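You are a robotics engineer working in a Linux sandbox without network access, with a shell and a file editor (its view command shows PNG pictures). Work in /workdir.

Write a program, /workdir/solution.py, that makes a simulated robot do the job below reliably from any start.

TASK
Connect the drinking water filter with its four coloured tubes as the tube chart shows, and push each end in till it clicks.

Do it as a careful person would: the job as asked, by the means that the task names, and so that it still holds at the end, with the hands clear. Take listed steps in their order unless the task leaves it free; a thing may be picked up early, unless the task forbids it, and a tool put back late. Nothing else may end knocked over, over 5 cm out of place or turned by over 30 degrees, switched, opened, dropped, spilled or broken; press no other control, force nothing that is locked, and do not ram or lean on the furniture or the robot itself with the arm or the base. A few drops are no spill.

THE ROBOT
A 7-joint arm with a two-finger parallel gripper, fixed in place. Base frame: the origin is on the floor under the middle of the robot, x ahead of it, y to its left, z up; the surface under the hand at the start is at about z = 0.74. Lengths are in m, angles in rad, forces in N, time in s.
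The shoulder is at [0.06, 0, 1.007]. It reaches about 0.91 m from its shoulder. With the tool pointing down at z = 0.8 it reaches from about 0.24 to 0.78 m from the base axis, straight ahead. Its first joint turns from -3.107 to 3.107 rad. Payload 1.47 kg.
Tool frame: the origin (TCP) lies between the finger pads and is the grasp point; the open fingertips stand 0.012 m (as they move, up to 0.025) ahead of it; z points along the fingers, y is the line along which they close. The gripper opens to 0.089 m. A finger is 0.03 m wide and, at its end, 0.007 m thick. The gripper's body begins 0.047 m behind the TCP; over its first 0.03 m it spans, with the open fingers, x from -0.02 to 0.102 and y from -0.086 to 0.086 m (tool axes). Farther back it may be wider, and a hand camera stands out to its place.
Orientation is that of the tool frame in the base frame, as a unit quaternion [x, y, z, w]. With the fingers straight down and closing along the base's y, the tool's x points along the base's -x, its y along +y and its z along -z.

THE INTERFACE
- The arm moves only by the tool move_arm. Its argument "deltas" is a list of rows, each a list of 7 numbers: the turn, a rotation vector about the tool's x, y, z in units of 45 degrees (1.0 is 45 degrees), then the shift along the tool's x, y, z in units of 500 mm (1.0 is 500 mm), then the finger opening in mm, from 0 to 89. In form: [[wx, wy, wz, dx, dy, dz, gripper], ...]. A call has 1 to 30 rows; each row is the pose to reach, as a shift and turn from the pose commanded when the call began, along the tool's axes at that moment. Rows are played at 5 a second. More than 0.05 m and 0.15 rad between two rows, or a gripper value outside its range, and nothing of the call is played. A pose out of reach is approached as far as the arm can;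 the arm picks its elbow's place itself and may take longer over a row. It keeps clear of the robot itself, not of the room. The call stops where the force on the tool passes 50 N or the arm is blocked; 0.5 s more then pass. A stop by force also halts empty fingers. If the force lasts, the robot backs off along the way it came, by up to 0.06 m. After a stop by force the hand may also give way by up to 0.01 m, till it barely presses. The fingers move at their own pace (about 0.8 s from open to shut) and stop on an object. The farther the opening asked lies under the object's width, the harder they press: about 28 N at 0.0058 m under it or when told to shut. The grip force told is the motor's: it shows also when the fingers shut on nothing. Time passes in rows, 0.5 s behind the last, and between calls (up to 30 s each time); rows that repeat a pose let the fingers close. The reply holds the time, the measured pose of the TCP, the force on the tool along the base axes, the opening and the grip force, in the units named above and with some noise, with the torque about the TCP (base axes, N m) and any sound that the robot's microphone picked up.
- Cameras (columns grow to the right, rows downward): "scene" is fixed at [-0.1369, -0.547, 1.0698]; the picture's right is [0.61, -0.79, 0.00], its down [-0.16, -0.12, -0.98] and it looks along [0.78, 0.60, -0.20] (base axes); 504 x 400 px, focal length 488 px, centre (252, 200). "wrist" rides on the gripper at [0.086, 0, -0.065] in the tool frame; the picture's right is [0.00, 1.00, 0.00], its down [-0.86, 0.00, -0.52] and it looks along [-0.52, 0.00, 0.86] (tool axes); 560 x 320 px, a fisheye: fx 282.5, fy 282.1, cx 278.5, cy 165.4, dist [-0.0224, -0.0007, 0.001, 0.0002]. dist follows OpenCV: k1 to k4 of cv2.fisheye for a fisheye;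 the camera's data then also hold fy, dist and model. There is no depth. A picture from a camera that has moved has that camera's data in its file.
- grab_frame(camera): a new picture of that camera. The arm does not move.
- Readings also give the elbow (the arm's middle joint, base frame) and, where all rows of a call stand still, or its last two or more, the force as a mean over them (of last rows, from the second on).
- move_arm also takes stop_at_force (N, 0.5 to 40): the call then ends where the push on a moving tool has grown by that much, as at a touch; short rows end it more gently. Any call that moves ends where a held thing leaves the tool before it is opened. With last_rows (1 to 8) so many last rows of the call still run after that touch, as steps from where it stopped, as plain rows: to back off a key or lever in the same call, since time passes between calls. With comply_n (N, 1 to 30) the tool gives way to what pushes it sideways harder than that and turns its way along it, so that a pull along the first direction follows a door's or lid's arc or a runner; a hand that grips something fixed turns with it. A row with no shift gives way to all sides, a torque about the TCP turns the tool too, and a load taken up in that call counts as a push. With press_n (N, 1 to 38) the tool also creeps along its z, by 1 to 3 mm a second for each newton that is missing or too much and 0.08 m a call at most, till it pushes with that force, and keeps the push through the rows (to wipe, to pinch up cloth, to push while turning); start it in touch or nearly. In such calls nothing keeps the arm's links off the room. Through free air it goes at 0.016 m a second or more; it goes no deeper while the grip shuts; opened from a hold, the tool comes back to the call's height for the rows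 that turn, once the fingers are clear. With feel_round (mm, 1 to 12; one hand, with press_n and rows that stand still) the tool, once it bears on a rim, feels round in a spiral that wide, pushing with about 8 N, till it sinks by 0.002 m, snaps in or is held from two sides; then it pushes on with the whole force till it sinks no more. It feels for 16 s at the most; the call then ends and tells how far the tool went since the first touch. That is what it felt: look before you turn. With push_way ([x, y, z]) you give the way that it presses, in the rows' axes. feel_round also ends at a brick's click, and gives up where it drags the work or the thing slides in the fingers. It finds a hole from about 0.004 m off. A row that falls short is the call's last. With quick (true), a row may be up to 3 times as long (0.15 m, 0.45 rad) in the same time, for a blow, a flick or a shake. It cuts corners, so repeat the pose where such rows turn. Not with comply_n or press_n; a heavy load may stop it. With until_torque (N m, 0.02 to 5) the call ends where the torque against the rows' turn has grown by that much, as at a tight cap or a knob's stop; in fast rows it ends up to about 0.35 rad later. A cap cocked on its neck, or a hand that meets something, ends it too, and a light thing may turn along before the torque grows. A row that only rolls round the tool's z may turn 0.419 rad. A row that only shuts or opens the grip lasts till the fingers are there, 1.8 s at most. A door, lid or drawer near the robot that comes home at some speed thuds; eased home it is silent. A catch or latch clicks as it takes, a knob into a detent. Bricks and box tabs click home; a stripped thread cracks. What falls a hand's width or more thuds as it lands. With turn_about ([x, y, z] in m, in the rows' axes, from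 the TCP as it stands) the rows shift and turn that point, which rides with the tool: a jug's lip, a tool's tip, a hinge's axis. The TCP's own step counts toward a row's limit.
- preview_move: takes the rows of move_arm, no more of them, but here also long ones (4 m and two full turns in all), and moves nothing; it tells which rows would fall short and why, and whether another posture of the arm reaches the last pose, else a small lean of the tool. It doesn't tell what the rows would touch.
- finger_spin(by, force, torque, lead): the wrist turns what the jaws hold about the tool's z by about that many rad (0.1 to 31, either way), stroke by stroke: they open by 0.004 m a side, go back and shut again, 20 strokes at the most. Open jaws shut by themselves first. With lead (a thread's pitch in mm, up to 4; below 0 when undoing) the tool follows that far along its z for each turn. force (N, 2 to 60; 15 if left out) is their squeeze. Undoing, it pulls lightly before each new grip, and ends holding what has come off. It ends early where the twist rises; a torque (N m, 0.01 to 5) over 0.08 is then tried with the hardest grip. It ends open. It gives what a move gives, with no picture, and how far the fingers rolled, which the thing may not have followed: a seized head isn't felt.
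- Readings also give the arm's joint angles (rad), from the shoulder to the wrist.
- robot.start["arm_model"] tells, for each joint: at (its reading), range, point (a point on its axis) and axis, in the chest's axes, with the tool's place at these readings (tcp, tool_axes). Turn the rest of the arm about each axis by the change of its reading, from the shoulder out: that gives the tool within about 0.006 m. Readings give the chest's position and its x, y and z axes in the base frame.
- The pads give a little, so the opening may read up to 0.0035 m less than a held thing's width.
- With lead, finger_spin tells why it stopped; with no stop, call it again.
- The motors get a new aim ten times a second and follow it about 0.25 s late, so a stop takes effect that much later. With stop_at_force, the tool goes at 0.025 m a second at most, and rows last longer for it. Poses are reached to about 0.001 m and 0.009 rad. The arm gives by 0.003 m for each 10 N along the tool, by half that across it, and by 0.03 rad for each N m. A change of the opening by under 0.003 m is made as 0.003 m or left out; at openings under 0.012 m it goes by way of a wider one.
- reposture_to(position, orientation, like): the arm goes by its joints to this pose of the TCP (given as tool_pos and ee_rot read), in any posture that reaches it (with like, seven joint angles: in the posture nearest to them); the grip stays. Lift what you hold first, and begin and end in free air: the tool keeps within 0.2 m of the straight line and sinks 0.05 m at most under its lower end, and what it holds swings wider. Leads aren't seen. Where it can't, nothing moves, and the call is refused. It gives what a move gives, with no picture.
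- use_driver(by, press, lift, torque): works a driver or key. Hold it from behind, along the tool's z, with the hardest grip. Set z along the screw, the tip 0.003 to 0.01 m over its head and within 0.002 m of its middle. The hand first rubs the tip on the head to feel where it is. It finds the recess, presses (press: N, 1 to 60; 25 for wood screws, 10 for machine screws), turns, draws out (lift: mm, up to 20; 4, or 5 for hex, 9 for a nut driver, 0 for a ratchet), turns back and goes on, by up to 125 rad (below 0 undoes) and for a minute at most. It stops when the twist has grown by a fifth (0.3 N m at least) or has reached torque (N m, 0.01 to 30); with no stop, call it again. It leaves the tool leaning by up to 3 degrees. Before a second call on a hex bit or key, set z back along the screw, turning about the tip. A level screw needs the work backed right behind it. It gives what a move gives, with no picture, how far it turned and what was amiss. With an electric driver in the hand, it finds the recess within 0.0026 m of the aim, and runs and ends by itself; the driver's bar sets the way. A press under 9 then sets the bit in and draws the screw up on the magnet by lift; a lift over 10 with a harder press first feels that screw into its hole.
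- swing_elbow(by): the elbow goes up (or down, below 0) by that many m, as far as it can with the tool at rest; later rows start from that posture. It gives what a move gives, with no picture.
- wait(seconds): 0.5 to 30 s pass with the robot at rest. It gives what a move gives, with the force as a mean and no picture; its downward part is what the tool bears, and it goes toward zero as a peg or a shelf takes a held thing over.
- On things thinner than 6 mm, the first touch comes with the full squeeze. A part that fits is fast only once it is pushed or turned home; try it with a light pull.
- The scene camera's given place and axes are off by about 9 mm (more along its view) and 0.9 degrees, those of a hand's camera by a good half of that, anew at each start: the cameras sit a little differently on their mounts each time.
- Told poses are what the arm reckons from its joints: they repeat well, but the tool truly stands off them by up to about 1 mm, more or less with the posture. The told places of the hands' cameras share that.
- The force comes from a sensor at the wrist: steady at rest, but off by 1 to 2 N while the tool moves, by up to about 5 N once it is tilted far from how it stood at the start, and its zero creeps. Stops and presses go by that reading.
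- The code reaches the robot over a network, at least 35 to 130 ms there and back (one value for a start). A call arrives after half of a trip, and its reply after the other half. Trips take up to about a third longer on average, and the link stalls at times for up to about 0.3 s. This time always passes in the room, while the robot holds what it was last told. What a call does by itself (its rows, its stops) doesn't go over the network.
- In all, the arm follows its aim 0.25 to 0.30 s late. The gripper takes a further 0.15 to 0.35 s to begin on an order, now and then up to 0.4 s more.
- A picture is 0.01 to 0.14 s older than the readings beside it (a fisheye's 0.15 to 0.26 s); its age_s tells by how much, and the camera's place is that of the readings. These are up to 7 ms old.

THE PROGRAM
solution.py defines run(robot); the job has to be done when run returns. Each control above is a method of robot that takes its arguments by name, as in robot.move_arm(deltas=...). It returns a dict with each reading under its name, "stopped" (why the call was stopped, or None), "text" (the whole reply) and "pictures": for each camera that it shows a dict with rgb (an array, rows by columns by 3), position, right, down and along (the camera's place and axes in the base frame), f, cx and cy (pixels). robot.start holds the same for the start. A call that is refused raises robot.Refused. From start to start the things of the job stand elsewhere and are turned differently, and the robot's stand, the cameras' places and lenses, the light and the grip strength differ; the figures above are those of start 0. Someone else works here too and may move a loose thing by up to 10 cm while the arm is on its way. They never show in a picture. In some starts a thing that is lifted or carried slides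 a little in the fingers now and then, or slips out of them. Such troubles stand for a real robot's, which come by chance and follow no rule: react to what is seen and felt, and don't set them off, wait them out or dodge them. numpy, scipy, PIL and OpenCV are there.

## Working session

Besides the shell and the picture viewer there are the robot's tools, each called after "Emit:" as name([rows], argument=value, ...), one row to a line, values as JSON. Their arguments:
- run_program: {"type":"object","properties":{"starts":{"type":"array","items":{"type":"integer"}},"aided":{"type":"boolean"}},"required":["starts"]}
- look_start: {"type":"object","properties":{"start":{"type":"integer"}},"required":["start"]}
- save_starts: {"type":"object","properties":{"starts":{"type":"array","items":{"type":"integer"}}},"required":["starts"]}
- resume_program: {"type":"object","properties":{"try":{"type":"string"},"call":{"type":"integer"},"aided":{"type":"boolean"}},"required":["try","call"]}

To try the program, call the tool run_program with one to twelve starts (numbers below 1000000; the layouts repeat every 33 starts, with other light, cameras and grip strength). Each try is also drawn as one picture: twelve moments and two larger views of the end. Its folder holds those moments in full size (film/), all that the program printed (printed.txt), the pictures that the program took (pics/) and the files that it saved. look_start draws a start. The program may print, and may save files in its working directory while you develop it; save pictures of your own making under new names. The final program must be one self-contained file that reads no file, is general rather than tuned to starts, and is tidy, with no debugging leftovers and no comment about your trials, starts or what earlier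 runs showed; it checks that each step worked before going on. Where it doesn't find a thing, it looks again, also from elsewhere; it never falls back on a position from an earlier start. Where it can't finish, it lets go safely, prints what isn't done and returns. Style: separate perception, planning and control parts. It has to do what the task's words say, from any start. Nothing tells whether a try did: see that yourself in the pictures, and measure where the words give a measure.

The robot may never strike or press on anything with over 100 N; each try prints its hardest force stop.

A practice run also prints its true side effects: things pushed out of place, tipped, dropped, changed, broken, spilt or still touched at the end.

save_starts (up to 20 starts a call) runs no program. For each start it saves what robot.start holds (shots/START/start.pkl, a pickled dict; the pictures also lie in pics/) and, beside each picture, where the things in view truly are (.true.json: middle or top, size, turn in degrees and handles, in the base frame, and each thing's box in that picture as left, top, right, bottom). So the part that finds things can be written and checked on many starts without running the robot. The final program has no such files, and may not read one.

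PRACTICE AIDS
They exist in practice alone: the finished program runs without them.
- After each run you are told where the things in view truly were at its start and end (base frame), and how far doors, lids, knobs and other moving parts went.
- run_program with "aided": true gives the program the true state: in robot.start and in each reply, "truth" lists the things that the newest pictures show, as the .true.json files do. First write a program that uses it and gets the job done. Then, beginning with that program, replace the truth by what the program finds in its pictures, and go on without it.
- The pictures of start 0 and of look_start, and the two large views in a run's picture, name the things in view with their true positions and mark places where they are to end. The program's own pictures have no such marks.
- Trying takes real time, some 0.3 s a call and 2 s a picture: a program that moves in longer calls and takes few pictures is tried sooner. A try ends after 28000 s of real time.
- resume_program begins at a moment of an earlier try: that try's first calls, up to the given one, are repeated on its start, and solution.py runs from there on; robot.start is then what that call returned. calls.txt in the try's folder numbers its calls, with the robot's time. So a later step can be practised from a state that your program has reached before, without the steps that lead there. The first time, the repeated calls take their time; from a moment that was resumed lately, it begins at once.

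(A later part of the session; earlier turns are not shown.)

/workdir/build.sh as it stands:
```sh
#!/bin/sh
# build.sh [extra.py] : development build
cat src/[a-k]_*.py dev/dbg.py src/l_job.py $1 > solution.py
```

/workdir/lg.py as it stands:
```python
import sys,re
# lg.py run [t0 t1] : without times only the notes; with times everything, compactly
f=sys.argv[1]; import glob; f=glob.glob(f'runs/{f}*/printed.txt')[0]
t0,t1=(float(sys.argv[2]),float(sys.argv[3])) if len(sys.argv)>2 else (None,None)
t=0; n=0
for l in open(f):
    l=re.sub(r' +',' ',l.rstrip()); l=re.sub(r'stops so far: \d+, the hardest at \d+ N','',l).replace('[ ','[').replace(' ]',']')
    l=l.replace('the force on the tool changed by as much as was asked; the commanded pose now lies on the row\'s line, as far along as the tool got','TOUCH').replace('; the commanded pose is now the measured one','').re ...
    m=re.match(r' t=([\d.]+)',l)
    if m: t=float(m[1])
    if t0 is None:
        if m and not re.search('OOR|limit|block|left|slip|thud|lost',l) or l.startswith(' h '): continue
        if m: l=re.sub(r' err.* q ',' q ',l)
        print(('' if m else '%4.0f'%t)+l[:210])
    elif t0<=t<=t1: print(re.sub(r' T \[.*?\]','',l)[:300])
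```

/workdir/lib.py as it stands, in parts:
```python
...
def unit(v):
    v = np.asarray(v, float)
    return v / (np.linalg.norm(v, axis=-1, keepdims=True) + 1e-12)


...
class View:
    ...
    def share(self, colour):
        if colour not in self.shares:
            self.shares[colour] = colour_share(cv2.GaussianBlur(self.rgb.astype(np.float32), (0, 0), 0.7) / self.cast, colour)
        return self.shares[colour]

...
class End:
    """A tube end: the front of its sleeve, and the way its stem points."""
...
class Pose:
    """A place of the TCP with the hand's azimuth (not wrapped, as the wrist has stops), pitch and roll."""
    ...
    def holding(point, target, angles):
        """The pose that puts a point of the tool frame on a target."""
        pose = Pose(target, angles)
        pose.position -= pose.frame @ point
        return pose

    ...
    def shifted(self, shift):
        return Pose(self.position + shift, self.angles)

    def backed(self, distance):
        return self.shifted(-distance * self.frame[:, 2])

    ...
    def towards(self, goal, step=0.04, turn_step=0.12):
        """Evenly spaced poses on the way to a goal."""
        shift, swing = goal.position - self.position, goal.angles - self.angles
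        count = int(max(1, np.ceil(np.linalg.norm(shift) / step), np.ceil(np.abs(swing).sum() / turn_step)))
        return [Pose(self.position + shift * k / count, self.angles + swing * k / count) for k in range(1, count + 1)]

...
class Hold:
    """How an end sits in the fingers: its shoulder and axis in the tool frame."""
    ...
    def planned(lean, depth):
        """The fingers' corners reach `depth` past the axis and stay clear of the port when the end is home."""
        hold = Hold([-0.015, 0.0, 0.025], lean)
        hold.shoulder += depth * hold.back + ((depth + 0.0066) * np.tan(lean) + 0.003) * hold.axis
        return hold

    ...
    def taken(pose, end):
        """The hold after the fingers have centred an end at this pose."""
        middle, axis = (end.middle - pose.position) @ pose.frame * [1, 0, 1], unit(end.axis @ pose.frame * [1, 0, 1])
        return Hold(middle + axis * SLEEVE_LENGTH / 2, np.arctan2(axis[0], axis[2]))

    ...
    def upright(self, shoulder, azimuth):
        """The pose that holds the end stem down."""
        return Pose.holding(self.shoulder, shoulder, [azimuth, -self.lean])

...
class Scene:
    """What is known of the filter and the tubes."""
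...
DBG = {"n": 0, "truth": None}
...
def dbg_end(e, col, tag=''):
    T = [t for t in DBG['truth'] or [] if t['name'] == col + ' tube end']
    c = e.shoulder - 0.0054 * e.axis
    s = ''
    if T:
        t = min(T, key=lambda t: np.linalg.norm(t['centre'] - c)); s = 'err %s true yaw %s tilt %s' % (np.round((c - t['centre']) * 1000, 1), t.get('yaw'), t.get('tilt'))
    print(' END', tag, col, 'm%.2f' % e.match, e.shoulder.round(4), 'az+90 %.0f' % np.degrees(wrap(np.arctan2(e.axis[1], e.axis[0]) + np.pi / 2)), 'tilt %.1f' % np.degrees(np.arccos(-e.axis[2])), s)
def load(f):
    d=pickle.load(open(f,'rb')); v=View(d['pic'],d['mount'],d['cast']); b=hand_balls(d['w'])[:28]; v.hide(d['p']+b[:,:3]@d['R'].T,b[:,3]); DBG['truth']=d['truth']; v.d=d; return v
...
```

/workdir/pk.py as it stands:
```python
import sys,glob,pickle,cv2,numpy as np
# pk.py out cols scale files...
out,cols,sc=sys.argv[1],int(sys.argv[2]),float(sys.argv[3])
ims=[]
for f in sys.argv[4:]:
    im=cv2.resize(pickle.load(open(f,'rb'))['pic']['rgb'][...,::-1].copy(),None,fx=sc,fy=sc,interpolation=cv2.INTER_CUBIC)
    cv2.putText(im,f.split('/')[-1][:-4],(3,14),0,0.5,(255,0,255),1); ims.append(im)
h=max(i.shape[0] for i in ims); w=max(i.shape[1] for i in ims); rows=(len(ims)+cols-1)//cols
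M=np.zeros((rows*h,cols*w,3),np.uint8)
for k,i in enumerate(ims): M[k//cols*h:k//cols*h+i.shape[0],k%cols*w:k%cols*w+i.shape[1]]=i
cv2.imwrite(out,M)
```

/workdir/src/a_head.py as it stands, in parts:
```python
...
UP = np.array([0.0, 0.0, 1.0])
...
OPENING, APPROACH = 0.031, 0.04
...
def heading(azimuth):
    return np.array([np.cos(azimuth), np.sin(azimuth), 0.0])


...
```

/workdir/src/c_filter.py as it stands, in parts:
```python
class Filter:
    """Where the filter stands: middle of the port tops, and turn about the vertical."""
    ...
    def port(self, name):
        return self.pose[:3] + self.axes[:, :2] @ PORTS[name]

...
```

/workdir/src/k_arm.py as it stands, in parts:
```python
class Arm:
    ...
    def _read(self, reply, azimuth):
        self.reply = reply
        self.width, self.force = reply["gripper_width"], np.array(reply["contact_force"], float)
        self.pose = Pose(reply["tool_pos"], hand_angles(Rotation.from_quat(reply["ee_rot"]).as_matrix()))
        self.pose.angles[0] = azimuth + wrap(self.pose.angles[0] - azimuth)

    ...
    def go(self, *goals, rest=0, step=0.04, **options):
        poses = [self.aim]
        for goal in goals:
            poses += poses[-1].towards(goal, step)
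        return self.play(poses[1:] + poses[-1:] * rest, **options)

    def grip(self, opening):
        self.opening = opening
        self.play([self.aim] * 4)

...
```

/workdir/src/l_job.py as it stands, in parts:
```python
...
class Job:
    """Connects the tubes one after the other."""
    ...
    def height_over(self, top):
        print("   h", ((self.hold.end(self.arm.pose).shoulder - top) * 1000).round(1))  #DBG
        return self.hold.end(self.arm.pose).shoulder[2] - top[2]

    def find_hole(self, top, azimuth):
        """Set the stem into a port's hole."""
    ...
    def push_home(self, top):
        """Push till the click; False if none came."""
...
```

View /workdir/viz/a.png

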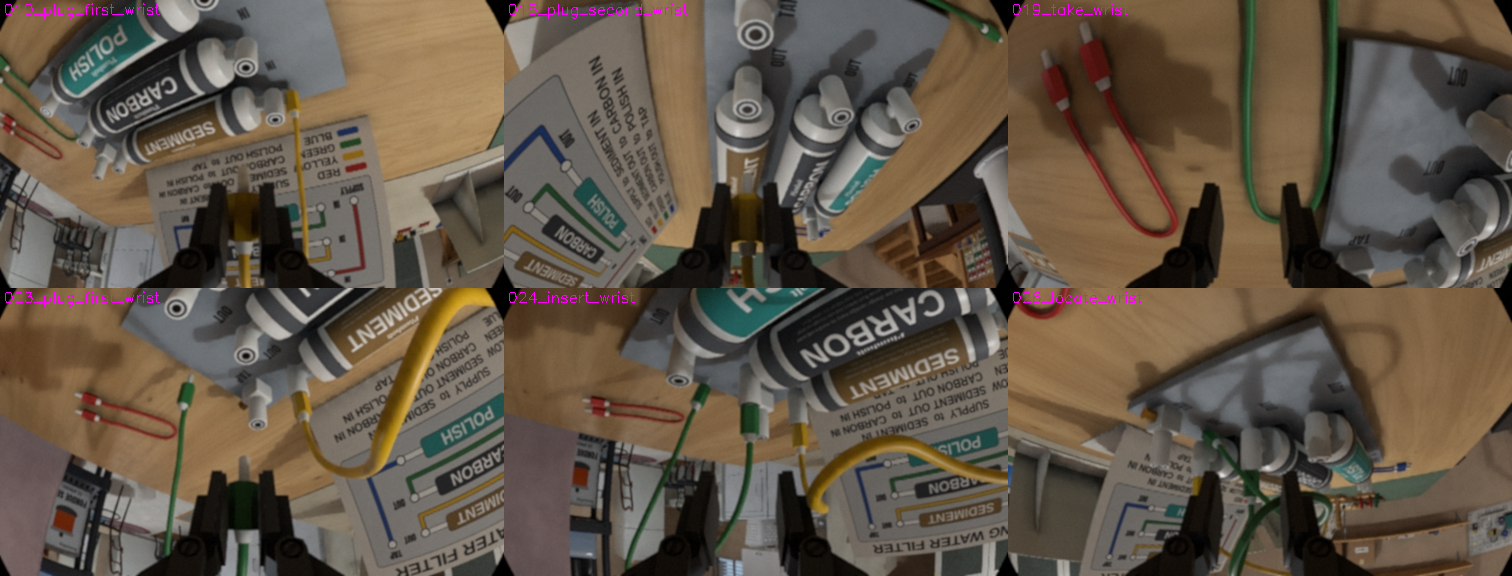

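```bash
cd /workdir && python3 pk.py viz/a.png 2 1.2 runs/012_start4/06[3456]*.pkl; python3 - <<'E'
from lib import *
import glob
for f in sorted(glob.glob('runs/012_start4/06[3-7]*.pkl')):
    d=pickle.load(open(f,'rb')); print(f,[(t['centre'],t.get('yaw'),t.get('tilt')) for t in d['truth'] if t['name']=='red tube end'])
print([t for t in d['truth'] if t['name']=='red tube end'][0])
E
```

```text
runs/012_start4/063_locate_wrist.pkl [([0.471, 0.188, 0.822], -15.0, 0), ([0.504, 0.182, 0.801], -16.0, 12)]
runs/012_start4/064_locate_wrist.pkl [([0.471, 0.188, 0.822], -15.0, 0), ([0.504, 0.182, 0.801], -16.0, 12)]
runs/012_start4/065_take_wrist.pkl [([0.471, 0.188, 0.822], -15.0, 0), ([0.504, 0.182, 0.801], -16.0, 12)]
runs/012_start4/066_plug_second_wrist.pkl [([0.471, 0.188, 0.822], -16.0, 0), ([0.611, 0.142, 0.891], -112.0, 4)]
runs/012_start4/067_insert_wrist.pkl [([0.471, 0.188, 0.822], -16.0, 0), ([0.504, 0.179, 0.801], -17.0, 13)]
{'name': 'red tube end', 'centre': [0.471, 0.188, 0.822], 'size': [0.017, 0.015, 0.041], 'yaw': -16.0, 'tilt': 0, 'foot_top_z': [0.801, 0.842]}
```

View /workdir/viz/a.png

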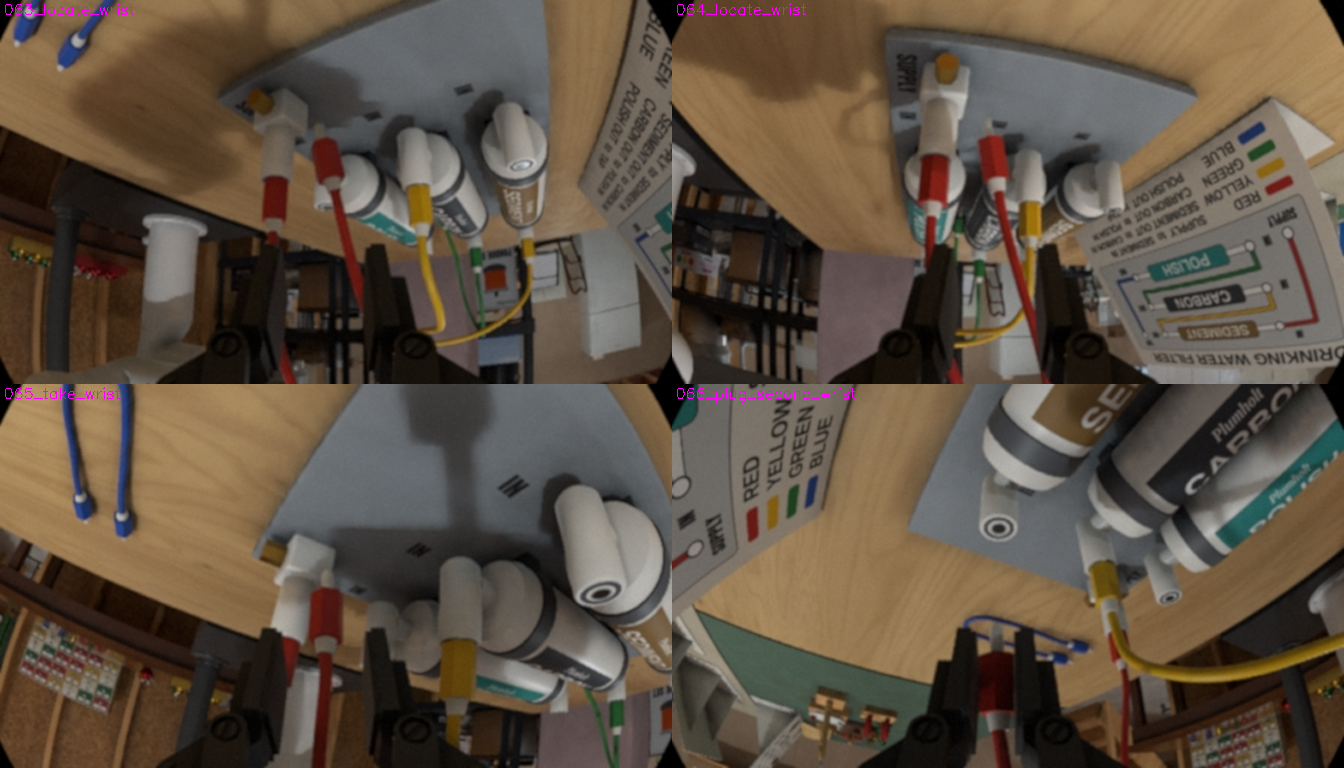

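```bash
cd /workdir && python3 lg.py 012 199 232 | cut -c1-170; python3 - <<'E'
from lib import *
import glob
for f in sorted(glob.glob('runs/012_start4/02[3-8]*.pkl')):
    d=pickle.load(open(f,'rb')); print(f[-22:],[(t['centre'],t.get('size'),t.get('tilt')) for t in d['truth'] if t['name'].startswith('green tube')])
E
python3 pk.py viz/a.png 3 0.9 runs/012_start4/02[5-7]*.pkl; grep -n "" runs/012_start4/calls.txt | sed -n '30,48p;180,196p' | cut -c1-100
```

```text
 t=200.0 [0.488 -0.0563 0.9188] [134 -41 -1] err [0.7 -0.4 0.2] F [-0.9, -0.4, 0.3] w 0.0308 q [-2.2 0.4 2.3 2.6 -1.4 0.8 -1.3] el 1.29 
 plug green 0.79 1.5
 PLUGGED green CARBON OUT True 0.0015000000000000005
 END plug green m0.00 [0.5518 -0.1194 0.8167] az+90 -90 tilt 0.0 err [-1.2 0.6 -0.9] true yaw -138.0 tilt 1
 t=207.6 [0.4667 -0.1776 1.0999] [-33 -39 0] err [0.5 -0.8 -0.1] F [0.2, -0.7, 0.0] w 0.0308 q [-0.9 0.7 0.8 0.8 -0.2 2.4 0.5] el 1.21 
 t=210.8 [0.5445 -0.2319 0.8725] [-60 -39 0] err [0.4 -0.3 -0.5] F [-0.1, -1.0, 0.0] w 0.0308 q [-1. 1. 0.7 1. -0.2 1.8 0.7] el 1.13 
 t=213.9 [0.4843 -0.2318 0.8732] [-120 -39 0] err [0.2 -0.2 0.2] F [-0.4, -0.4, 0.4] w 0.0308 q [-1.5 0.4 0.8 2.1 0.5 1. 1.1] el 1.26 
 END found green m0.76 [0.6142 -0.1193 0.7654] az+90 103 tilt 47.2 err [-0.7 0.8 1.1] true yaw 138.0 tilt 52
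green tube: the free end cannot be reached
 t=217.0 [0.4843 -0.2318 0.8732] [-120 -39 0] err [0.2 -0.2 0.2] F [-0.5, -0.3, 0.4] w 0.0308 q [-1.5 0.4 0.8 2.1 0.5 1. 1.1] el 1.26 
 t=220.8 [0.4592 -0.2752 0.9348] [-120 -39 0] err [0.2 -0.2 -0.5] F [0.0, 0.3, 0.2] w 0.0308 q [-1.6 0.3 0.8 1.9 0.4 1.2 1.1] el 1.27 
 t=223.0 [0.5752 -0.1733 0.8663] [-120 -39 0] err [-0. 0. -0.1] F [-0.2, -0.2, 0.6] w 0.0308 q [-1.3 0.5 0.8 1.9 0.4 0.9 1.3] el 1.24 
 t=225.3 [0.6062 -0.1816 0.8659] [-90 -39 0] err [1. -0.2 -0.5] F [0.2, -0.2, 0.2] w 0.0308 q [-1. 0.9 0.7 1.4 0.1 1.4 1.1] el 1.17 
 t=227.5 [0.6062 -0.1816 0.8659] [-90 -39 0] err [1. -0.2 -0.5] F [0.3, -0.4, 0.4] w 0.0308 q [-1. 0.9 0.7 1.4 0.1 1.4 1.1] el 1.17 
 t=229.8 [0.5755 -0.1733 0.8662] [-120 -39 0] err [0.3 0. -0.2] F [0.0, 0.0, 0.4] w 0.0308 q [-1.3 0.5 0.8 1.9 0.4 0.9 1.3] el 1.24 
3_plug_first_wrist.pkl [([0.585, -0.231, 0.952], None, None), ([0.553, -0.121, 0.94], [0.017, 0.015, 0.041], 18), ([0.55, -0.21, 0.787], [0.017, 0.015, 0.041], 18)]
4/024_insert_wrist.pkl [([0.521, -0.182, 0.916], None, None), ([0.553, -0.12, 0.823], [0.017, 0.015, 0.041], 1), ([0.545, -0.189, 0.774], [0.017, 0.015, 0.041], 19)]
4/025_locate_wrist.pkl [([0.538, -0.161, 0.865], None, None), ([0.553, -0.12, 0.823], [0.017, 0.015, 0.041], 1), ([0.611, -0.121, 0.768], [0.017, 0.015, 0.041], 51)]
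4/026_locate_wrist.pkl [([0.525, -0.154, 0.865], None, None), ([0.553, -0.12, 0.823], [0.017, 0.015, 0.041], 0), ([0.611, -0.121, 0.768], [0.017, 0.015, 0.041], 52)]
4/027_locate_wrist.pkl [([0.57, -0.124, 0.873], None, None), ([0.553, -0.119, 0.823], [0.017, 0.015, 0.041], 1), ([0.592, -0.005, 0.766], [0.017, 0.015, 0.041], 61)]
4/028_locate_wrist.pkl [([0.584, -0.134, 0.873], None, None), ([0.553, -0.119, 0.823], [0.017, 0.015, 0.041], 1), ([0.584, -0.016, 0.766], [0.017, 0.015, 0.041], 61)]
30:30 64.9 s move_arm
31:31 66.9 s move_arm
32:32 72.8 s move_arm
33:33 72.8 s grab_frame
34:34 74.7 s move_arm
35:35 74.8 s grab_frame
36:36 77.8 s move_arm
37:37 77.9 s grab_frame
38:38 80.6 s move_arm
39:39 80.7 s grab_frame
40:40 83.2 s move_arm
41:41 85.3 s move_arm
42:42 96.9 s move_arm
43:43 104.5 s move_arm
44:44 104.6 s grab_frame
45:45 106.1 s move_arm
46:46 108.3 s move_arm
47:47 109.7 s move_arm
48:48 111.1 s move_arm
180:180 391.6 s move_arm
181:181 393.0 s move_arm
182:182 393.8 s move_arm
183:183 395.6 s move_arm
184:184 400.8 s move_arm
185:185 400.9 s grab_frame
186:186 407.6 s move_arm
187:187 409.4 s move_arm
188:188 409.5 s grab_frame
189:189 412.1 s move_arm
190:190 412.2 s grab_frame
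191:191 416.9 s move_arm
192:192 416.9 s grab_frame
193:193 419.5 s move_arm
194:194 421.5 s move_arm
195:195 430.4 s move_arm
196:196 432.4 s move_arm
```

View /workdir/viz/a.png

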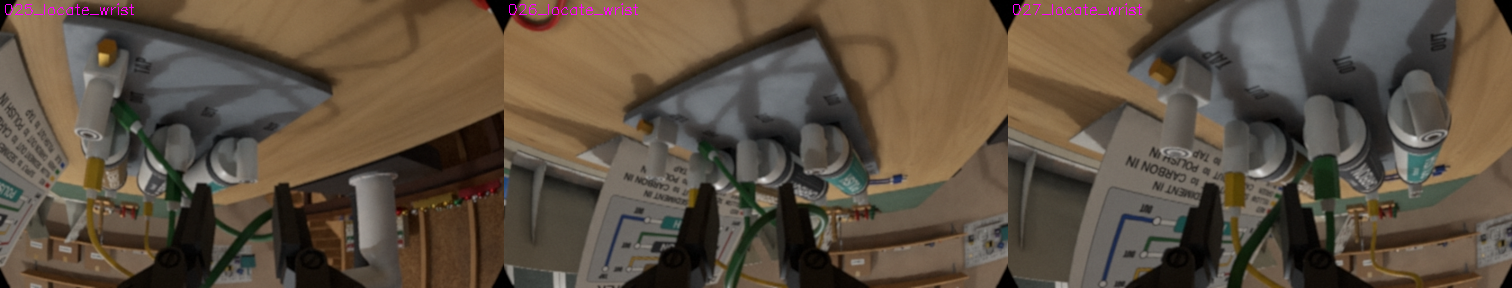

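```bash
cd /workdir && cat > kin.py <<'E'
from lib import *
import re
st=pickle.load(open('shots/4/start.pkl','rb')); M=st['arm_model']; C=np.array(st['chest position'])
AX=unit(np.array(M['axis'])); PT=np.array(M['point'])+C; Q0=np.array(M['at']); LIM=np.array(M['range'])
def fk(q):
    R=np.eye(3); t=np.zeros(3); A=[]; P=[]
    for a,p,d in zip(AX,PT,q-Q0):
        A.append(R@a); P.append(R@p+t); r=cv2.Rodrigues(a*d)[0]; t=R@(p-r@p)+t; R=R@r
    x=R@(np.array(M['tcp'])+C)+t; A=np.array(A); P=np.array(P)
    return x,R@np.array(M['tool_axes']).T,np.vstack([np.cross(A,x-P).T,A.T]),P
def track(q,poses,k=0.0,rest=None,W=np.ones(7),sub=2):
    out=[]
    for pose in poses:
        for i in range(4):
            x,R,J,P=fk(q); e=np.r_[pose.position-x,cv2.Rodrigues(pose.frame@R.T)[0].ravel()]
            Ji=(W[:,None]*J.T)@np.linalg.inv(J@(W[:,None]*J.T)+1e-5*np.eye(6)); dq=Ji@e*(0.5 if i==0 else 1)
            if k: dq+=(np.eye(7)-Ji@J)@(k*(rest-q))
            q=q+dq
        out.append(q)
    return np.array(out)
def readlog(run):
    L=[]
    for l in open(f'runs/{run}/printed.txt'):
        m=re.match(r'\s+t=([\d.]+) \[(.*?)\] \[(.*?)\].* q \[(.*?)\]',l)
        if m: L.append((float(m[1]),Pose(np.array(m[2].split(),float),np.radians(np.array(m[3].split(),float))),np.array(m[4].split(),float)))
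    return L
if __name__=='__main__':
    L=readlog('012_start4')[:62]
    for (t0,p0,q0),(t1,p1,q1) in zip(L,L[1:]):
        if np.abs(q1-q0).max()<0.25: continue
        q=track(q0,[p0]+p0.towards(p1))[-1]
        print(t1,q1,np.round(q-q1,1)+0)
E
python3 kin.py
```

```text
5.9 [-0.8  0.1  0.4  2.1  0.2  0.9  2. ] [0.  0.  0.1 0.  0.  0.  0. ]
10.1 [-0.7  0.   0.6  2.3 -0.4  0.7  1.3] [ 0.   0.  -0.1  0.   0.   0.   0. ]
13.0 [-0.4 -0.2  0.4  2.5  0.2  0.6 -0.1] [0. 0. 0. 0. 0. 0. 0.]
15.9 [-0.2 -0.   0.3  2.3  0.4  0.7 -1.2] [0. 0. 0. 0. 0. 0. 0.]
20.2 [-0.   0.1  0.4  2.1 -0.3  0.9 -1.9] [0. 0. 0. 0. 0. 0. 0.]
23.4 [ 0.1  0.3  0.6  2.1 -0.5  0.9 -1.3] [ 0.1 -0.1 -0.1  0.   0.1 -0.1 -0.1]
26.1 [-0.3  0.6  0.7  1.8  0.1  1.1 -2.1] [0. 0. 0. 0. 0. 0. 0.]
31.3 [ 0.1  1.1  0.7  1.  -0.3  1.9 -2.7] [0. 0. 0. 0. 0. 0. 0.]
49.1 [-0.4 -0.1  0.9  1.9  0.1  0.9 -3. ] [-0.2 -0.1  0.2  0.   0.   0.   0. ]
52.3 [-0.7 -0.2  1.   2.3 -0.1  0.7 -2.3] [0. 0. 0. 0. 0. 0. 0.]
54.5 [-1.2 -0.6  1.6  2.6 -0.4  0.  -1.7] [ 0.   0.   0.   0.  -0.1  0.   0. ]
72.8 [-0.5 -0.5  1.1  2.7 -0.8  0.4 -1.4] [-0.1 -0.2  0.1  0.   0.4 -0.1 -0.3]
74.7 [-1.5 -0.4  2.   2.3 -0.6  0.5 -1.5] [0. 0. 0. 0. 0. 0. 0.]
77.8 [-2.  -1.   2.3  1.2  0.1  1.5 -1.1] [0. 0. 0. 0. 0. 0. 0.]
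80.6 [-1.8 -1.   2.3  1.6 -0.1  1.1 -1.2] [0. 0. 0. 0. 0. 0. 0.]
96.9 [-2.1 -0.6  1.9  1.8  0.6  1.1 -0. ] [0.  0.  0.  0.  0.1 0.  0. ]
104.5 [-2.8 -0.8  2.1  1.4  1.   1.7  0.7] [0. 0. 0. 0. 0. 0. 0.]
124.6 [-3.1 -0.9  2.1  1.1  1.   1.8  0.7] [0. 0. 0. 0. 0. 0. 0.]
127.5 [-2.4 -0.7  1.5  2.3  0.9  1.3  0.4] [ 0.   0.1  0.   0.   0.  -0.1  0. ]
130.2 [-1.7 -1.3  1.6  2.6  1.   0.9  0.9] [0. 0. 0. 0. 0. 0. 0.]
136.1 [-2.6 -1.2  1.7  1.8  1.2  1.4  1.9] [0. 0. 0. 0. 0. 0. 0.]
143.8 [-2.2 -1.1  1.3  2.5  1.3  1.3  1.5] [0.  0.1 0.  0.  0.  0.  0. ]
146.5 [-2.6 -1.3  1.7  1.7  0.8  1.7  2. ] [0. 0. 0. 0. 0. 0. 0.]
167.3 [-2.1 -0.9  0.9  2.2  1.1  1.6  1.8] [ 0.  -0.1  0.   0.   0.   0.   0. ]
173.9 [-2.6 -0.4  2.1  1.4  0.   1.8 -0.8] [0.  0.  0.1 0.  0.  0.  0. ]
179.1 [-2.3  0.2  2.1  2.3 -0.6  0.8 -2.1] [0.  0.  0.1 0.  0.  0.  0. ]
181.3 [-2.3 -0.1  2.1  2.5 -1.4  0.3 -1.3] [-0.1  0.   0.1  0.   0.   0.   0. ]
```

```bash
cd /workdir && cat > dev/e6.py <<'E'
r=np.radians
def tends(col): print(' TRUE',[(e['centre'],e.get('yaw'),e.get('tilt')) for e in DBG['truth'] or [] if e['name']==col+' tube end'])
def run(robot):
    j=Job(robot); a=j.arm; a.opening=OPENING
    a._read(robot.start,r(35)); a.aim=a.pose
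    j.eyes.mount=np.array([4.1,-0.2,-10,-0.9,0.3,4.9])/1000; j.eyes.cast=np.array([1.019,1,.97]); F=Filter([0.5481,0.0055,0.8167,0.032]); j.scene=Scene(F)
    def look(): v=j.eyes.look(); tends('red'); return v
    end=End([0.5027,0.1834,0.7969],heading(r(148))*np.sin(r(12.1))-UP*np.cos(r(12.1)))
    g=Pose([0.5205,0.188,0.8213],r([35,-31,12.4]))
    a.go(g.backed(0.02),step=0.01,rest=2,stop_at_force=6); look()
    a.go(g,step=0.01,rest=2,stop_at_force=6); look()
    h=j.hold=Hold.taken(a.pose,end); print(h.shoulder,np.degrees(h.lean)); a.grip(0); look(); dbg_end(h.end(a.pose),'red','held')
    a.go(a.aim.shifted(UP*0.02),rest=2); look(); dbg_end(h.end(a.pose),'red','held')
    P=F.port('SEDIMENT IN'); az=r(-60)
    a.go(Pose.holding(h.shoulder,[0.53,0.19,0.886],[r(20),-0.3]),rest=2); look(); dbg_end(h.end(a.pose),'red','held')
    a.go(Pose.holding(h.shoulder,P+UP*0.07,[az,-h.lean]),rest=2); look(); dbg_end(h.end(a.pose),'red','held')
    t=min([t for t in DBG['truth'] if t['name']=='red tube end'],key=lambda t:np.linalg.norm(t['centre']-P))
    h.shoulder=(np.array(t['centre'])-UP*0.0054-a.pose.position)@a.pose.frame
    j.find_hole(P,az); j.push_home(P); a.grip(OPENING); look()
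    h=j.hold=Hold.planned(r(32),0.012)
    a.go(h.upright(P+UP*0.007,az),step=0.005,rest=1); a.grip(0); print('T1')
    for k in range(12):
        a.go(a.aim.shifted(a.force*[1,1,0]*0.0001-UP*0.003),step=0.0015,rest=1)
        if j.height_over(P)<0 or a.force[2]>44: break
    a.go(a.pose); a.grip(OPENING); print('T2')
    h=j.hold=Hold([0.011,0,0.025],r(32))
    for w in(0.009,0.012):
        a.go(h.upright(P+UP*0.04,az),step=0.01,rest=1); a.grip(w); look()
        a.go(a.aim.shifted(-UP*0.025),step=0.002,stop_at_force=3); j.height_over(P)
        for k in range(5):
            a.go(a.aim.shifted(a.force*[1,1,0]*0.0001-UP*0.005),step=0.0025,rest=1)
            if j.height_over(P)<0.01 or a.force[2]>36: break
        look(); a.go(a.pose); a.grip(OPENING)
    a.go(a.aim.backed(0.1),rest=2); look()
E
sh build.sh dev/e6.py
```

```text
(no output)
```

Emit:
resume_program(try="012_start4", call=192, aided=true)

```text
start 4: the program ran to its end; ended at 500 s after 62 calls; force stops 1, the hardest at 68 N; side effects: none; picture: runs/013_start4/film.png
truly, at the start (base frame, m): red tube middle [0.544, -0.366, 0.744]; red tube end middle [0.444, -0.369, 0.747], turned -76.0 degrees; red tube end middle [0.455, -0.411, 0.747], turned -76.0 degrees; yellow tube middle [0.586, 0.316, 0.744]; yellow tube end middle [0.457, 0.296, 0.747], turned -72.0 degrees; yellow tube end middle [0.471, 0.255, 0.747], turned -71.0 degrees; green tube middle [0.491, -0.244, 0.744]; green tube end middle [0.363, -0.225, 0.747], turned -89.0 degrees; green tube end middle [0.364, -0.269, 0.747], turned -89.0 degrees; blue tube middle [0.477, 0.349, 0.744]; blue tube end middle [0.38, 0.372, 0.747], turned -90.0 degrees; blue tube end middle [0.379, 0.328, 0.747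], turned -91.0 degrees; drinking water filter middle [0.549, 0.005, 0.778], turned -88.0 degrees
truly, at the end (base frame, m): red tube middle [0.541, 0.156, 0.912]; red tube end middle [0.471, 0.188, 0.822], turned -16.0 degrees; red tube end middle [0.617, 0.133, 0.822], turned -115.0 degrees; yellow tube middle [0.549, -0.009, 0.905]; yellow tube end middle [0.625, -0.117, 0.822], turned 65.0 degrees; yellow tube end middle [0.545, 0.13, 0.822], turned -117.0 degrees; green tube middle [0.533, -0.178, 0.881]; green tube end middle [0.553, -0.12, 0.823], turned -136.0 degrees; green tube end middle [0.518, -0.082, 0.769], turned -127.0 degrees; blue tube middle [0.478, 0.349, 0.744]; blue tube end middle [0.38, 0.372, 0.747], turned -90.0 degrees; blue tube end middle [0.379, 0.328, 0.747], turned -91.0 degrees; tube chart middle [0.825, 0.039, 0.873], turned -91.0 degrees; drinking water filter middle [0.549, 0.005, 0.778], turned -88.0 degrees
.2  1.7  1.4  1.5  2.   0.6] el 1.11 stops so far: 1, the hardest at 68 N
 TRUE [([0.471, 0.188, 0.822], -16.0, 1), ([0.617, 0.132, 0.822], -118.0, 0)]
   t=487.2 [0.618  0.1288 0.8714] [-60 -32   0] err [-0.  -0.5 12.7] F [0.5, -0.2, 0.7] T [-0.01, 0.04, 0.03] w 0.0123 q [-2.3 -1.2  1.7  1.4  1.5  2.   0.6] el 1.10 stops so far: 1, the hardest at 68 N stopped in row 9: the force on the tool changed by as much as was asked; the commanded pose now lies on the row's line, as far along as the tool got
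   h [-0.1 -0.6 27.7]
   t=488.6 [0.6186 0.129  0.8706] [-60 -32   0] err [0.6 0.2 4.2] F [-0.6, 0.3, 6.2] T [0.06, 0.02, 0.02] w 0.0123 q [-2.3 -1.2  1.7  1.4  1.5  2.   0.5] el 1.10 stops so far: 1, the hardest at 68 N
   h [ 0.6 -0.3 26.9]
   t=490.6 [0.6186 0.129  0.8703] [-59 -32   1] err [0.6 0.2 8.9] F [-1.9, 0.6, 15.9] T [0.07, 0.03, 0.05] w 0.0108 q [-2.3 -1.2  1.7  1.4  1.5  2.   0.5] el 1.10 stops so far: 1, the hardest at 68 N
   h [ 0.9 -0.3 26.6]
   t=492.0 [0.6187 0.1288 0.8703] [-59 -32   1] err [ 0.9 -0.1 13.9] F [-4.5, 1.1, 24.2] T [0.09, 0.07, 0.02] w 0.0104 q [-2.3 -1.2  1.7  1.4  1.5  2.   0.5] el 1.10 stops so far: 1, the hardest at 68 N
   h [ 1.  -0.5 26.6]
   t=493.4 [0.619  0.1286 0.8701] [-59 -32   1] err [ 1.6 -0.4 18.7] F [-7.1, 1.2, 33.2] T [0.11, 0.13, 0.06] w 0.0104 q [-2.3 -1.2  1.7  1.4  1.5  2.   0.5] el 1.10 stops so far: 1, the hardest at 68 N
   h [ 1.3 -0.6 26.4]
   t=494.8 [0.6187 0.1281 0.8702] [-59 -32   1] err [ 2.1 -1.  23.8] F [-10.4, 0.3, 42.0] T [0.11, 0.18, 0.09] w 0.0116 q [-2.3 -1.2  1.7  1.4  1.5  2.   0.5] el 1.10 stops so far: 1, the hardest at 68 N
   h [ 1.1 -1.1 26.5]
 TRUE [([0.471, 0.188, 0.822], -16.0, 1), ([0.617, 0.132, 0.822], -117.0, 2)]
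   t=496.1 [0.6186 0.1284 0.8699] [-59 -32   1] err [-0.1  0.3 -0.3] F [0.5, 0.0, -0.2] T [-0.01, 0.07, 0.04] w 0.0184 q [-2.3 -1.2  1.7  1.4  1.5  2.   0.5] el 1.10 stops so far: 1, the hardest at 68 N stopped in row 1: the held thing left the tool; the commanded pose is now the measured one
   t=497.9 [0.6186 0.1284 0.8698] [-59 -32   1] err [ 0.   0.  -0.1] F [0.5, 0.1, 0.0] T [-0.04, 0.06, 0.04] w 0.0308 q [-2.3 -1.2  1.7  1.4  1.5  2.   0.5] el 1.10 stops so far: 1, the hardest at 68 N
   t=499.5 [0.6436 0.0813 0.9543] [-59 -32   1] err [-0.4 -0.5 -0.4] F [0.6, 0.1, -0.1] T [-0.03, 0.08, 0.04] w 0.0308 q [-2.6 -1.1  1.7  1.1  1.4  2.1  0.6] el 1.13 stops so far: 1, the hardest at 68 N
 TRUE [([0.471, 0.188, 0.822], -16.0, 1), ([0.617, 0.133, 0.822], -115.0, 1)]
```

```bash
cd /workdir; python3 lg.py 013 0 999 | sed 's/ q \[.*\] el [0-9.]*//' | cut -c1-150
```

```text
 t=418.8 [0.5308 0.1904 0.8384] [35 -31 13] err [-0.4 0.1 0.4] F [0.1, -0.5, 0.0] w 0.0308 
 TRUE [([0.471, 0.188, 0.822], -15.0, 0), ([0.502, 0.18, 0.802], -19.0, 12)]
 t=420.6 [0.5198 0.1883 0.8215] [35 -31 13] err [-0.7 0.3 0.2] F [0.2, -0.5, -0.1] w 0.0308 
 TRUE [([0.471, 0.188, 0.822], -16.0, 0), ([0.495, 0.177, 0.803], -23.0, 13)]
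[-0.0017 0. 0.0303] 25.815894146702913
 t=422.5 [0.5198 0.1884 0.8215] [35 -31 13] err [-0.7 0.4 0.2] F [0.2, -0.6, -0.2] w 0.0152 
 TRUE [([0.471, 0.188, 0.822], -16.0, 0), ([0.494, 0.178, 0.803], -22.0, 14)]
 END held red m0.00 [0.5023 0.1842 0.797] az+90 -122 tilt 12.2 err [9.3 5.6 -0.7] true yaw -22.0 tilt 14
 t=423.8 [0.5199 0.1877 0.8414] [35 -31 13] err [-0.6 -0.3 0.1] F [0.3, -0.3, -0.5] w 0.0152 
 TRUE [([0.471, 0.188, 0.822], -16.0, 0), ([0.495, 0.177, 0.823], -22.0, 14)]
 END held red m0.00 [0.5024 0.1835 0.8169] az+90 -122 tilt 12.2 err [8.4 5.9 -0.8] true yaw -22.0 tilt 14
 t=426.1 [0.5391 0.1941 0.9147] [20 -17 0] err [-0.8 0.5 0.2] F [0.4, -0.3, -0.8] w 0.0152 
 TRUE [([0.471, 0.188, 0.822], -16.0, 0), ([0.519, 0.186, 0.89], -32.0, 8)]
 END held red m0.00 [0.5291 0.1904 0.8863] az+90 108 tilt 8.5 err [9.4 4.1 1.6] true yaw -32.0 tilt 8
 t=429.8 [0.6224 0.1201 0.9134] [-60 -26 0] err [-1. 0.1 0.2] F [0.2, 0.0, -0.6] w 0.0152 
 TRUE [([0.471, 0.188, 0.822], -16.0, 0), ([0.61, 0.142, 0.892], -111.0, 2)]
 END held red m0.00 [0.615 0.1328 0.8868] az+90 -25 tilt 0.2 err [5.1 -9.2 0.2] true yaw -111.0 tilt 2
 t=431.3 [0.6278 0.1108 0.8664] [-60 -26 0] err [-0.7 0. -0.] F [0.0, 0.1, -0.3] w 0.0152 
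 t=433.4 [0.6289 0.1109 0.8556] [-60 -26 0] err [0.4 0.1 13.2] F [1.8, 0.5, -0.8] w 0.0152  stopped in row 8: TOUCH
 h [0.5 0.1 12.1]
 h [0.5 0.1 12.1]
 t=434.9 [0.6286 0.1107 0.8541] [-60 -26 0] err [-0.5 -0.2 3.5] F [2.2, 0.7, 4.3] w 0.0152 
 t=436.3 [0.6287 0.1107 0.8495] [-60 -26 0] err [-0.6 -0.3 3.9] F [3.1, 0.1, 5.0] w 0.0152 
 t=437.9 [0.6293 0.1106 0.8482] [-60 -26 0] err [-0.3 -0.4 7.6] F [-1.9, 0.0, 12.4] w 0.0152 
 t=439.3 [0.6292 0.1105 0.8472] [-60 -26 0] err [-0.2 -0.5 11.6] F [-0.7, 0.4, 18.2] w 0.0152 
 t=440.7 [0.6295 0.1105 0.8422] [-60 -26 0] err [0.1 -0.6 11.6] F [0.6, 0.5, 18.2] w 0.0148 heard: snap 
 h [1.1 0. -1.]
 t=441.5 [0.6292 0.1106 0.8423] [-60 -26 1] err [-0.3 0.1 0.1] F [3.8, 0.0, -1.6] w 0.0148 
 t=443.3 [0.6281 0.1106 0.8433] [-60 -27 1] err [-1.4 0.1 1.1] F [0.4, -0.1, -0.4] w 0.0304 
 TRUE [([0.471, 0.188, 0.822], -16.0, 0), ([0.617, 0.132, 0.822], -114.0, 1)]
 t=445.0 [0.6216 0.1201 0.8527] [-60 -32 0] err [-1.4 -0.5 1.1] F [0.3, 0.2, -0.3] w 0.0304 
 t=446.8 [0.6226 0.1207 0.8529] [-60 -32 0] err [-0.4 0.1 1.3] F [3.5, 1.1, -0.1] w 0.0156 
T1
 t=448.2 [0.6227 0.1206 0.8529] [-60 -32 0] err [-0.7 -0.2 4.3] F [1.7, 1.4, 5.2] w 0.0156 
 h [-0.3 0. 8.3]
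 t=449.6 [0.6235 0.1208 0.8527] [-60 -32 0] err [-0.1 -0.1 7.1] F [0.3, 1.4, 10.3] w 0.0152 
 h [0.5 0.3 8.2]
 t=451.1 [0.6235 0.1208 0.8526] [-60 -32 1] err [-0.1 -0.2 10.] F [0.3, 0.9, 15.1] w 0.0152 
 h [0.6 0.3 8.1]
 t=452.5 [0.6237 0.1208 0.8525] [-59 -32 1] err [0.1 -0.3 12.9] F [-1.3, 0.8, 20.6] w 0.0152 
 h [0.8 0.4 8.]
 t=453.9 [0.6237 0.1208 0.8524] [-59 -32 1] err [0.2 -0.4 15.8] F [-3.5, 1.0, 26.0] w 0.0152 
 h [0.8 0.5 7.9]
 t=455.3 [0.6237 0.1208 0.8524] [-59 -33 1] err [0.6 -0.5 18.8] F [-5.3, 1.0, 31.2] w 0.0152 
 h [0.8 0.5 8.]
 t=456.7 [0.6237 0.1207 0.8523] [-59 -33 1] err [1.1 -0.7 21.7] F [-2.7, 1.4, 35.7] w 0.0152 
 h [0.9 0.5 7.9]
 t=458.1 [0.624 0.1201 0.8474] [-59 -33 1] err [1.7 -1.4 19.8] F [-0.6, 0.8, 32.7] w 0.0148 
 h [1.1 -0.1 3.]
 t=459.7 [0.624 0.1201 0.8474] [-59 -33 1] err [1.7 -1.5 22.8] F [-1.6, 1.0, 37.2] w 0.0148 
 h [1.1 -0.1 3.]
 t=461.1 [0.6242 0.1198 0.8427] [-59 -32 1] err [2.1 -1.9 21.1] F [-0.2, 0.4, 33.6] w 0.0148 
 h [1.4 -0.5 -1.8]
 t=461.9 [0.624 0.1198 0.8428] [-59 -32 1] err [-0.2 0. 0.1] F [5.2, 0.5, -0.1] w 0.0148 
 t=464.4 [0.624 0.1198 0.8428] [-59 -32 1] err [-0.2 0. 0.1] F [0.6, 0.1, 0.1] w 0.0308 
T2
 t=466.2 [0.6169 0.1297 0.8845] [-60 -32 0] err [-1.1 0.4 0.8] F [0.4, 0.0, 0.0] w 0.0308 
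 t=468.0 [0.6168 0.1295 0.8845] [-60 -32 0] err [-1.2 0.2 0.8] F [0.1, -0.2, 0.2] w 0.0097 
 TRUE [([0.471, 0.188, 0.822], -16.0, 1), ([0.617, 0.133, 0.822], -119.0, 0)]
 t=470.5 [0.6173 0.1291 0.8712] [-60 -32 0] err [-0.7 -0.2 12.5] F [0.9, 0.0, 0.4] w 0.0097  stopped in row 9: TOUCH
 h [-0.8 -0.2 27.5]
 t=471.9 [0.6176 0.129 0.8707] [-60 -32 0] err [0.2 -0.1 4.5] F [-1.5, 0.0, 8.7] w 0.0101 
 h [-0.4 -0.3 27.]
 t=473.9 [0.6183 0.1289 0.8708] [-60 -32 0] err [1.1 -0.2 9.6] F [-0.3, 0.9, 16.0] w 0.0051 
 h [0.4 -0.4 27.1]
 t=475.8 [0.6186 0.1288 0.8705] [-60 -32 1] err [1.4 -0.4 14.3] F [-3.5, 1.3, 24.6] w 0.008 
 h [0.8 -0.3 26.8]
 t=477.2 [0.6185 0.1289 0.8704] [-59 -32 1] err [1.6 -0.4 19.2] F [-5.3, 0.9, 33.2] w 0.0084 
 h [0.8 -0.3 26.7]
 t=478.6 [0.6183 0.1287 0.8703] [-59 -32 1] err [2. -0.7 24.1] F [-5.7, 2.4, 41.8] w 0.008 
 h [0.7 -0.4 26.6]
 TRUE [([0.471, 0.188, 0.822], -16.0, 1), ([0.617, 0.132, 0.822], -118.0, 0)]
 t=479.5 [0.6181 0.1286 0.8709] [-59 -32 1] err [-0.2 -0.1 0.6] F [2.0, 1.4, 2.3] w 0.0076 
 t=481.5 [0.6181 0.1287 0.87] [-59 -32 1] err [-0.2 0. -0.3] F [0.8, 0.1, 0.0] w 0.0312 
 t=482.8 [0.618 0.1289 0.8836] [-60 -32 0] err [-0. -0.4 -0.1] F [0.4, -0.2, -0.1] w 0.0312 
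 t=484.8 [0.6179 0.129 0.8835] [-60 -32 0] err [-0.1 -0.3 -0.2] F [0.2, -0.3, 0.1] w 0.0123 
 TRUE [([0.471, 0.188, 0.822], -16.0, 1), ([0.617, 0.132, 0.822], -118.0, 0)]
 t=487.2 [0.618 0.1288 0.8714] [-60 -32 0] err [-0. -0.5 12.7] F [0.5, -0.2, 0.7] w 0.0123  stopped in row 9: TOUCH
 h [-0.1 -0.6 27.7]
 t=488.6 [0.6186 0.129 0.8706] [-60 -32 0] err [0.6 0.2 4.2] F [-0.6, 0.3, 6.2] w 0.0123 
 h [0.6 -0.3 26.9]
 t=490.6 [0.6186 0.129 0.8703] [-59 -32 1] err [0.6 0.2 8.9] F [-1.9, 0.6, 15.9] w 0.0108 
 h [0.9 -0.3 26.6]
 t=492.0 [0.6187 0.1288 0.8703] [-59 -32 1] err [0.9 -0.1 13.9] F [-4.5, 1.1, 24.2] w 0.0104 
 h [1. -0.5 26.6]
 t=493.4 [0.619 0.1286 0.8701] [-59 -32 1] err [1.6 -0.4 18.7] F [-7.1, 1.2, 33.2] w 0.0104 
 h [1.3 -0.6 26.4]
 t=494.8 [0.6187 0.1281 0.8702] [-59 -32 1] err [2.1 -1. 23.8] F [-10.4, 0.3, 42.0] w 0.0116 
 h [1.1 -1.1 26.5]
 TRUE [([0.471, 0.188, 0.822], -16.0, 1), ([0.617, 0.132, 0.822], -117.0, 2)]
 t=496.1 [0.6186 0.1284 0.8699] [-59 -32 1] err [-0.1 0.3 -0.3] F [0.5, 0.0, -0.2] w 0.0184  stopped in row 1: the held thing left the tool
 t=497.9 [0.6186 0.1284 0.8698] [-59 -32 1] err [0. 0. -0.1] F [0.5, 0.1, 0.0] w 0.0308 
 t=499.5 [0.6436 0.0813 0.9543] [-59 -32 1] err [-0.4 -0.5 -0.4] F [0.6, 0.1, -0.1] w 0.0308 
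 TRUE [([0.471, 0.188, 0.822], -16.0, 1), ([0.617, 0.133, 0.822], -115.0, 1)]
```

```bash
cd /workdir && cat > t15.py <<'E'
from lib import *
import glob
fs=[('runs/012_start4/010*','yellow'),('runs/012_start4/015*','yellow'),('runs/012_start4/023*','green'),('runs/012_start4/061*','red'),('runs/012_start4/066*','red'),('runs/013_start4/003*','red'),('runs/013_start4/005*','red'),('runs/010_start4/004*','yellow'),('runs/011_start4/004*','yellow')]
ims=[]
for f,col in fs:
    v=load(glob.glob(f)[0]); d=v.d
    t=min([t for t in d['truth'] if t['name']==col+' tube end'],key=lambda t:np.linalg.norm(t['centre']-d['p']))
    print(f,(np.array(t['centre'])-d['p'])@d['R'])
    c=v.rgb[170:320,235:305,::-1]; c=(255*(c/255.)**0.6).astype(np.uint8); s=np.repeat((v.share(col)[170:320,235:305]*255).astype(np.uint8)[...,None],3,-1)
    ims.append(cv2.resize(np.vstack([c,s]),None,fx=2.4,fy=2.4,interpolation=cv2.INTER_CUBIC))
cv2.imwrite('viz/a.png',np.hstack(ims))
E
python3 t15.py
```

```text
runs/012_start4/010* [-0.0034 -0.0005  0.0278]
runs/012_start4/015* [-0.0043 -0.0005  0.0262]
runs/012_start4/023* [-0.0036  0.0005  0.0282]
runs/012_start4/061* [-0.0037  0.0001  0.0272]
runs/012_start4/066* [-0.0138  0.0006  0.0305]
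runs/013_start4/003* [-0.0136  0.0003  0.0305]
runs/013_start4/005* [-0.0133  0.0007  0.03  ]
runs/010_start4/004* [-0.0027  0.0009  0.0281]
runs/011_start4/004* [-0.0048 -0.      0.0272]
```

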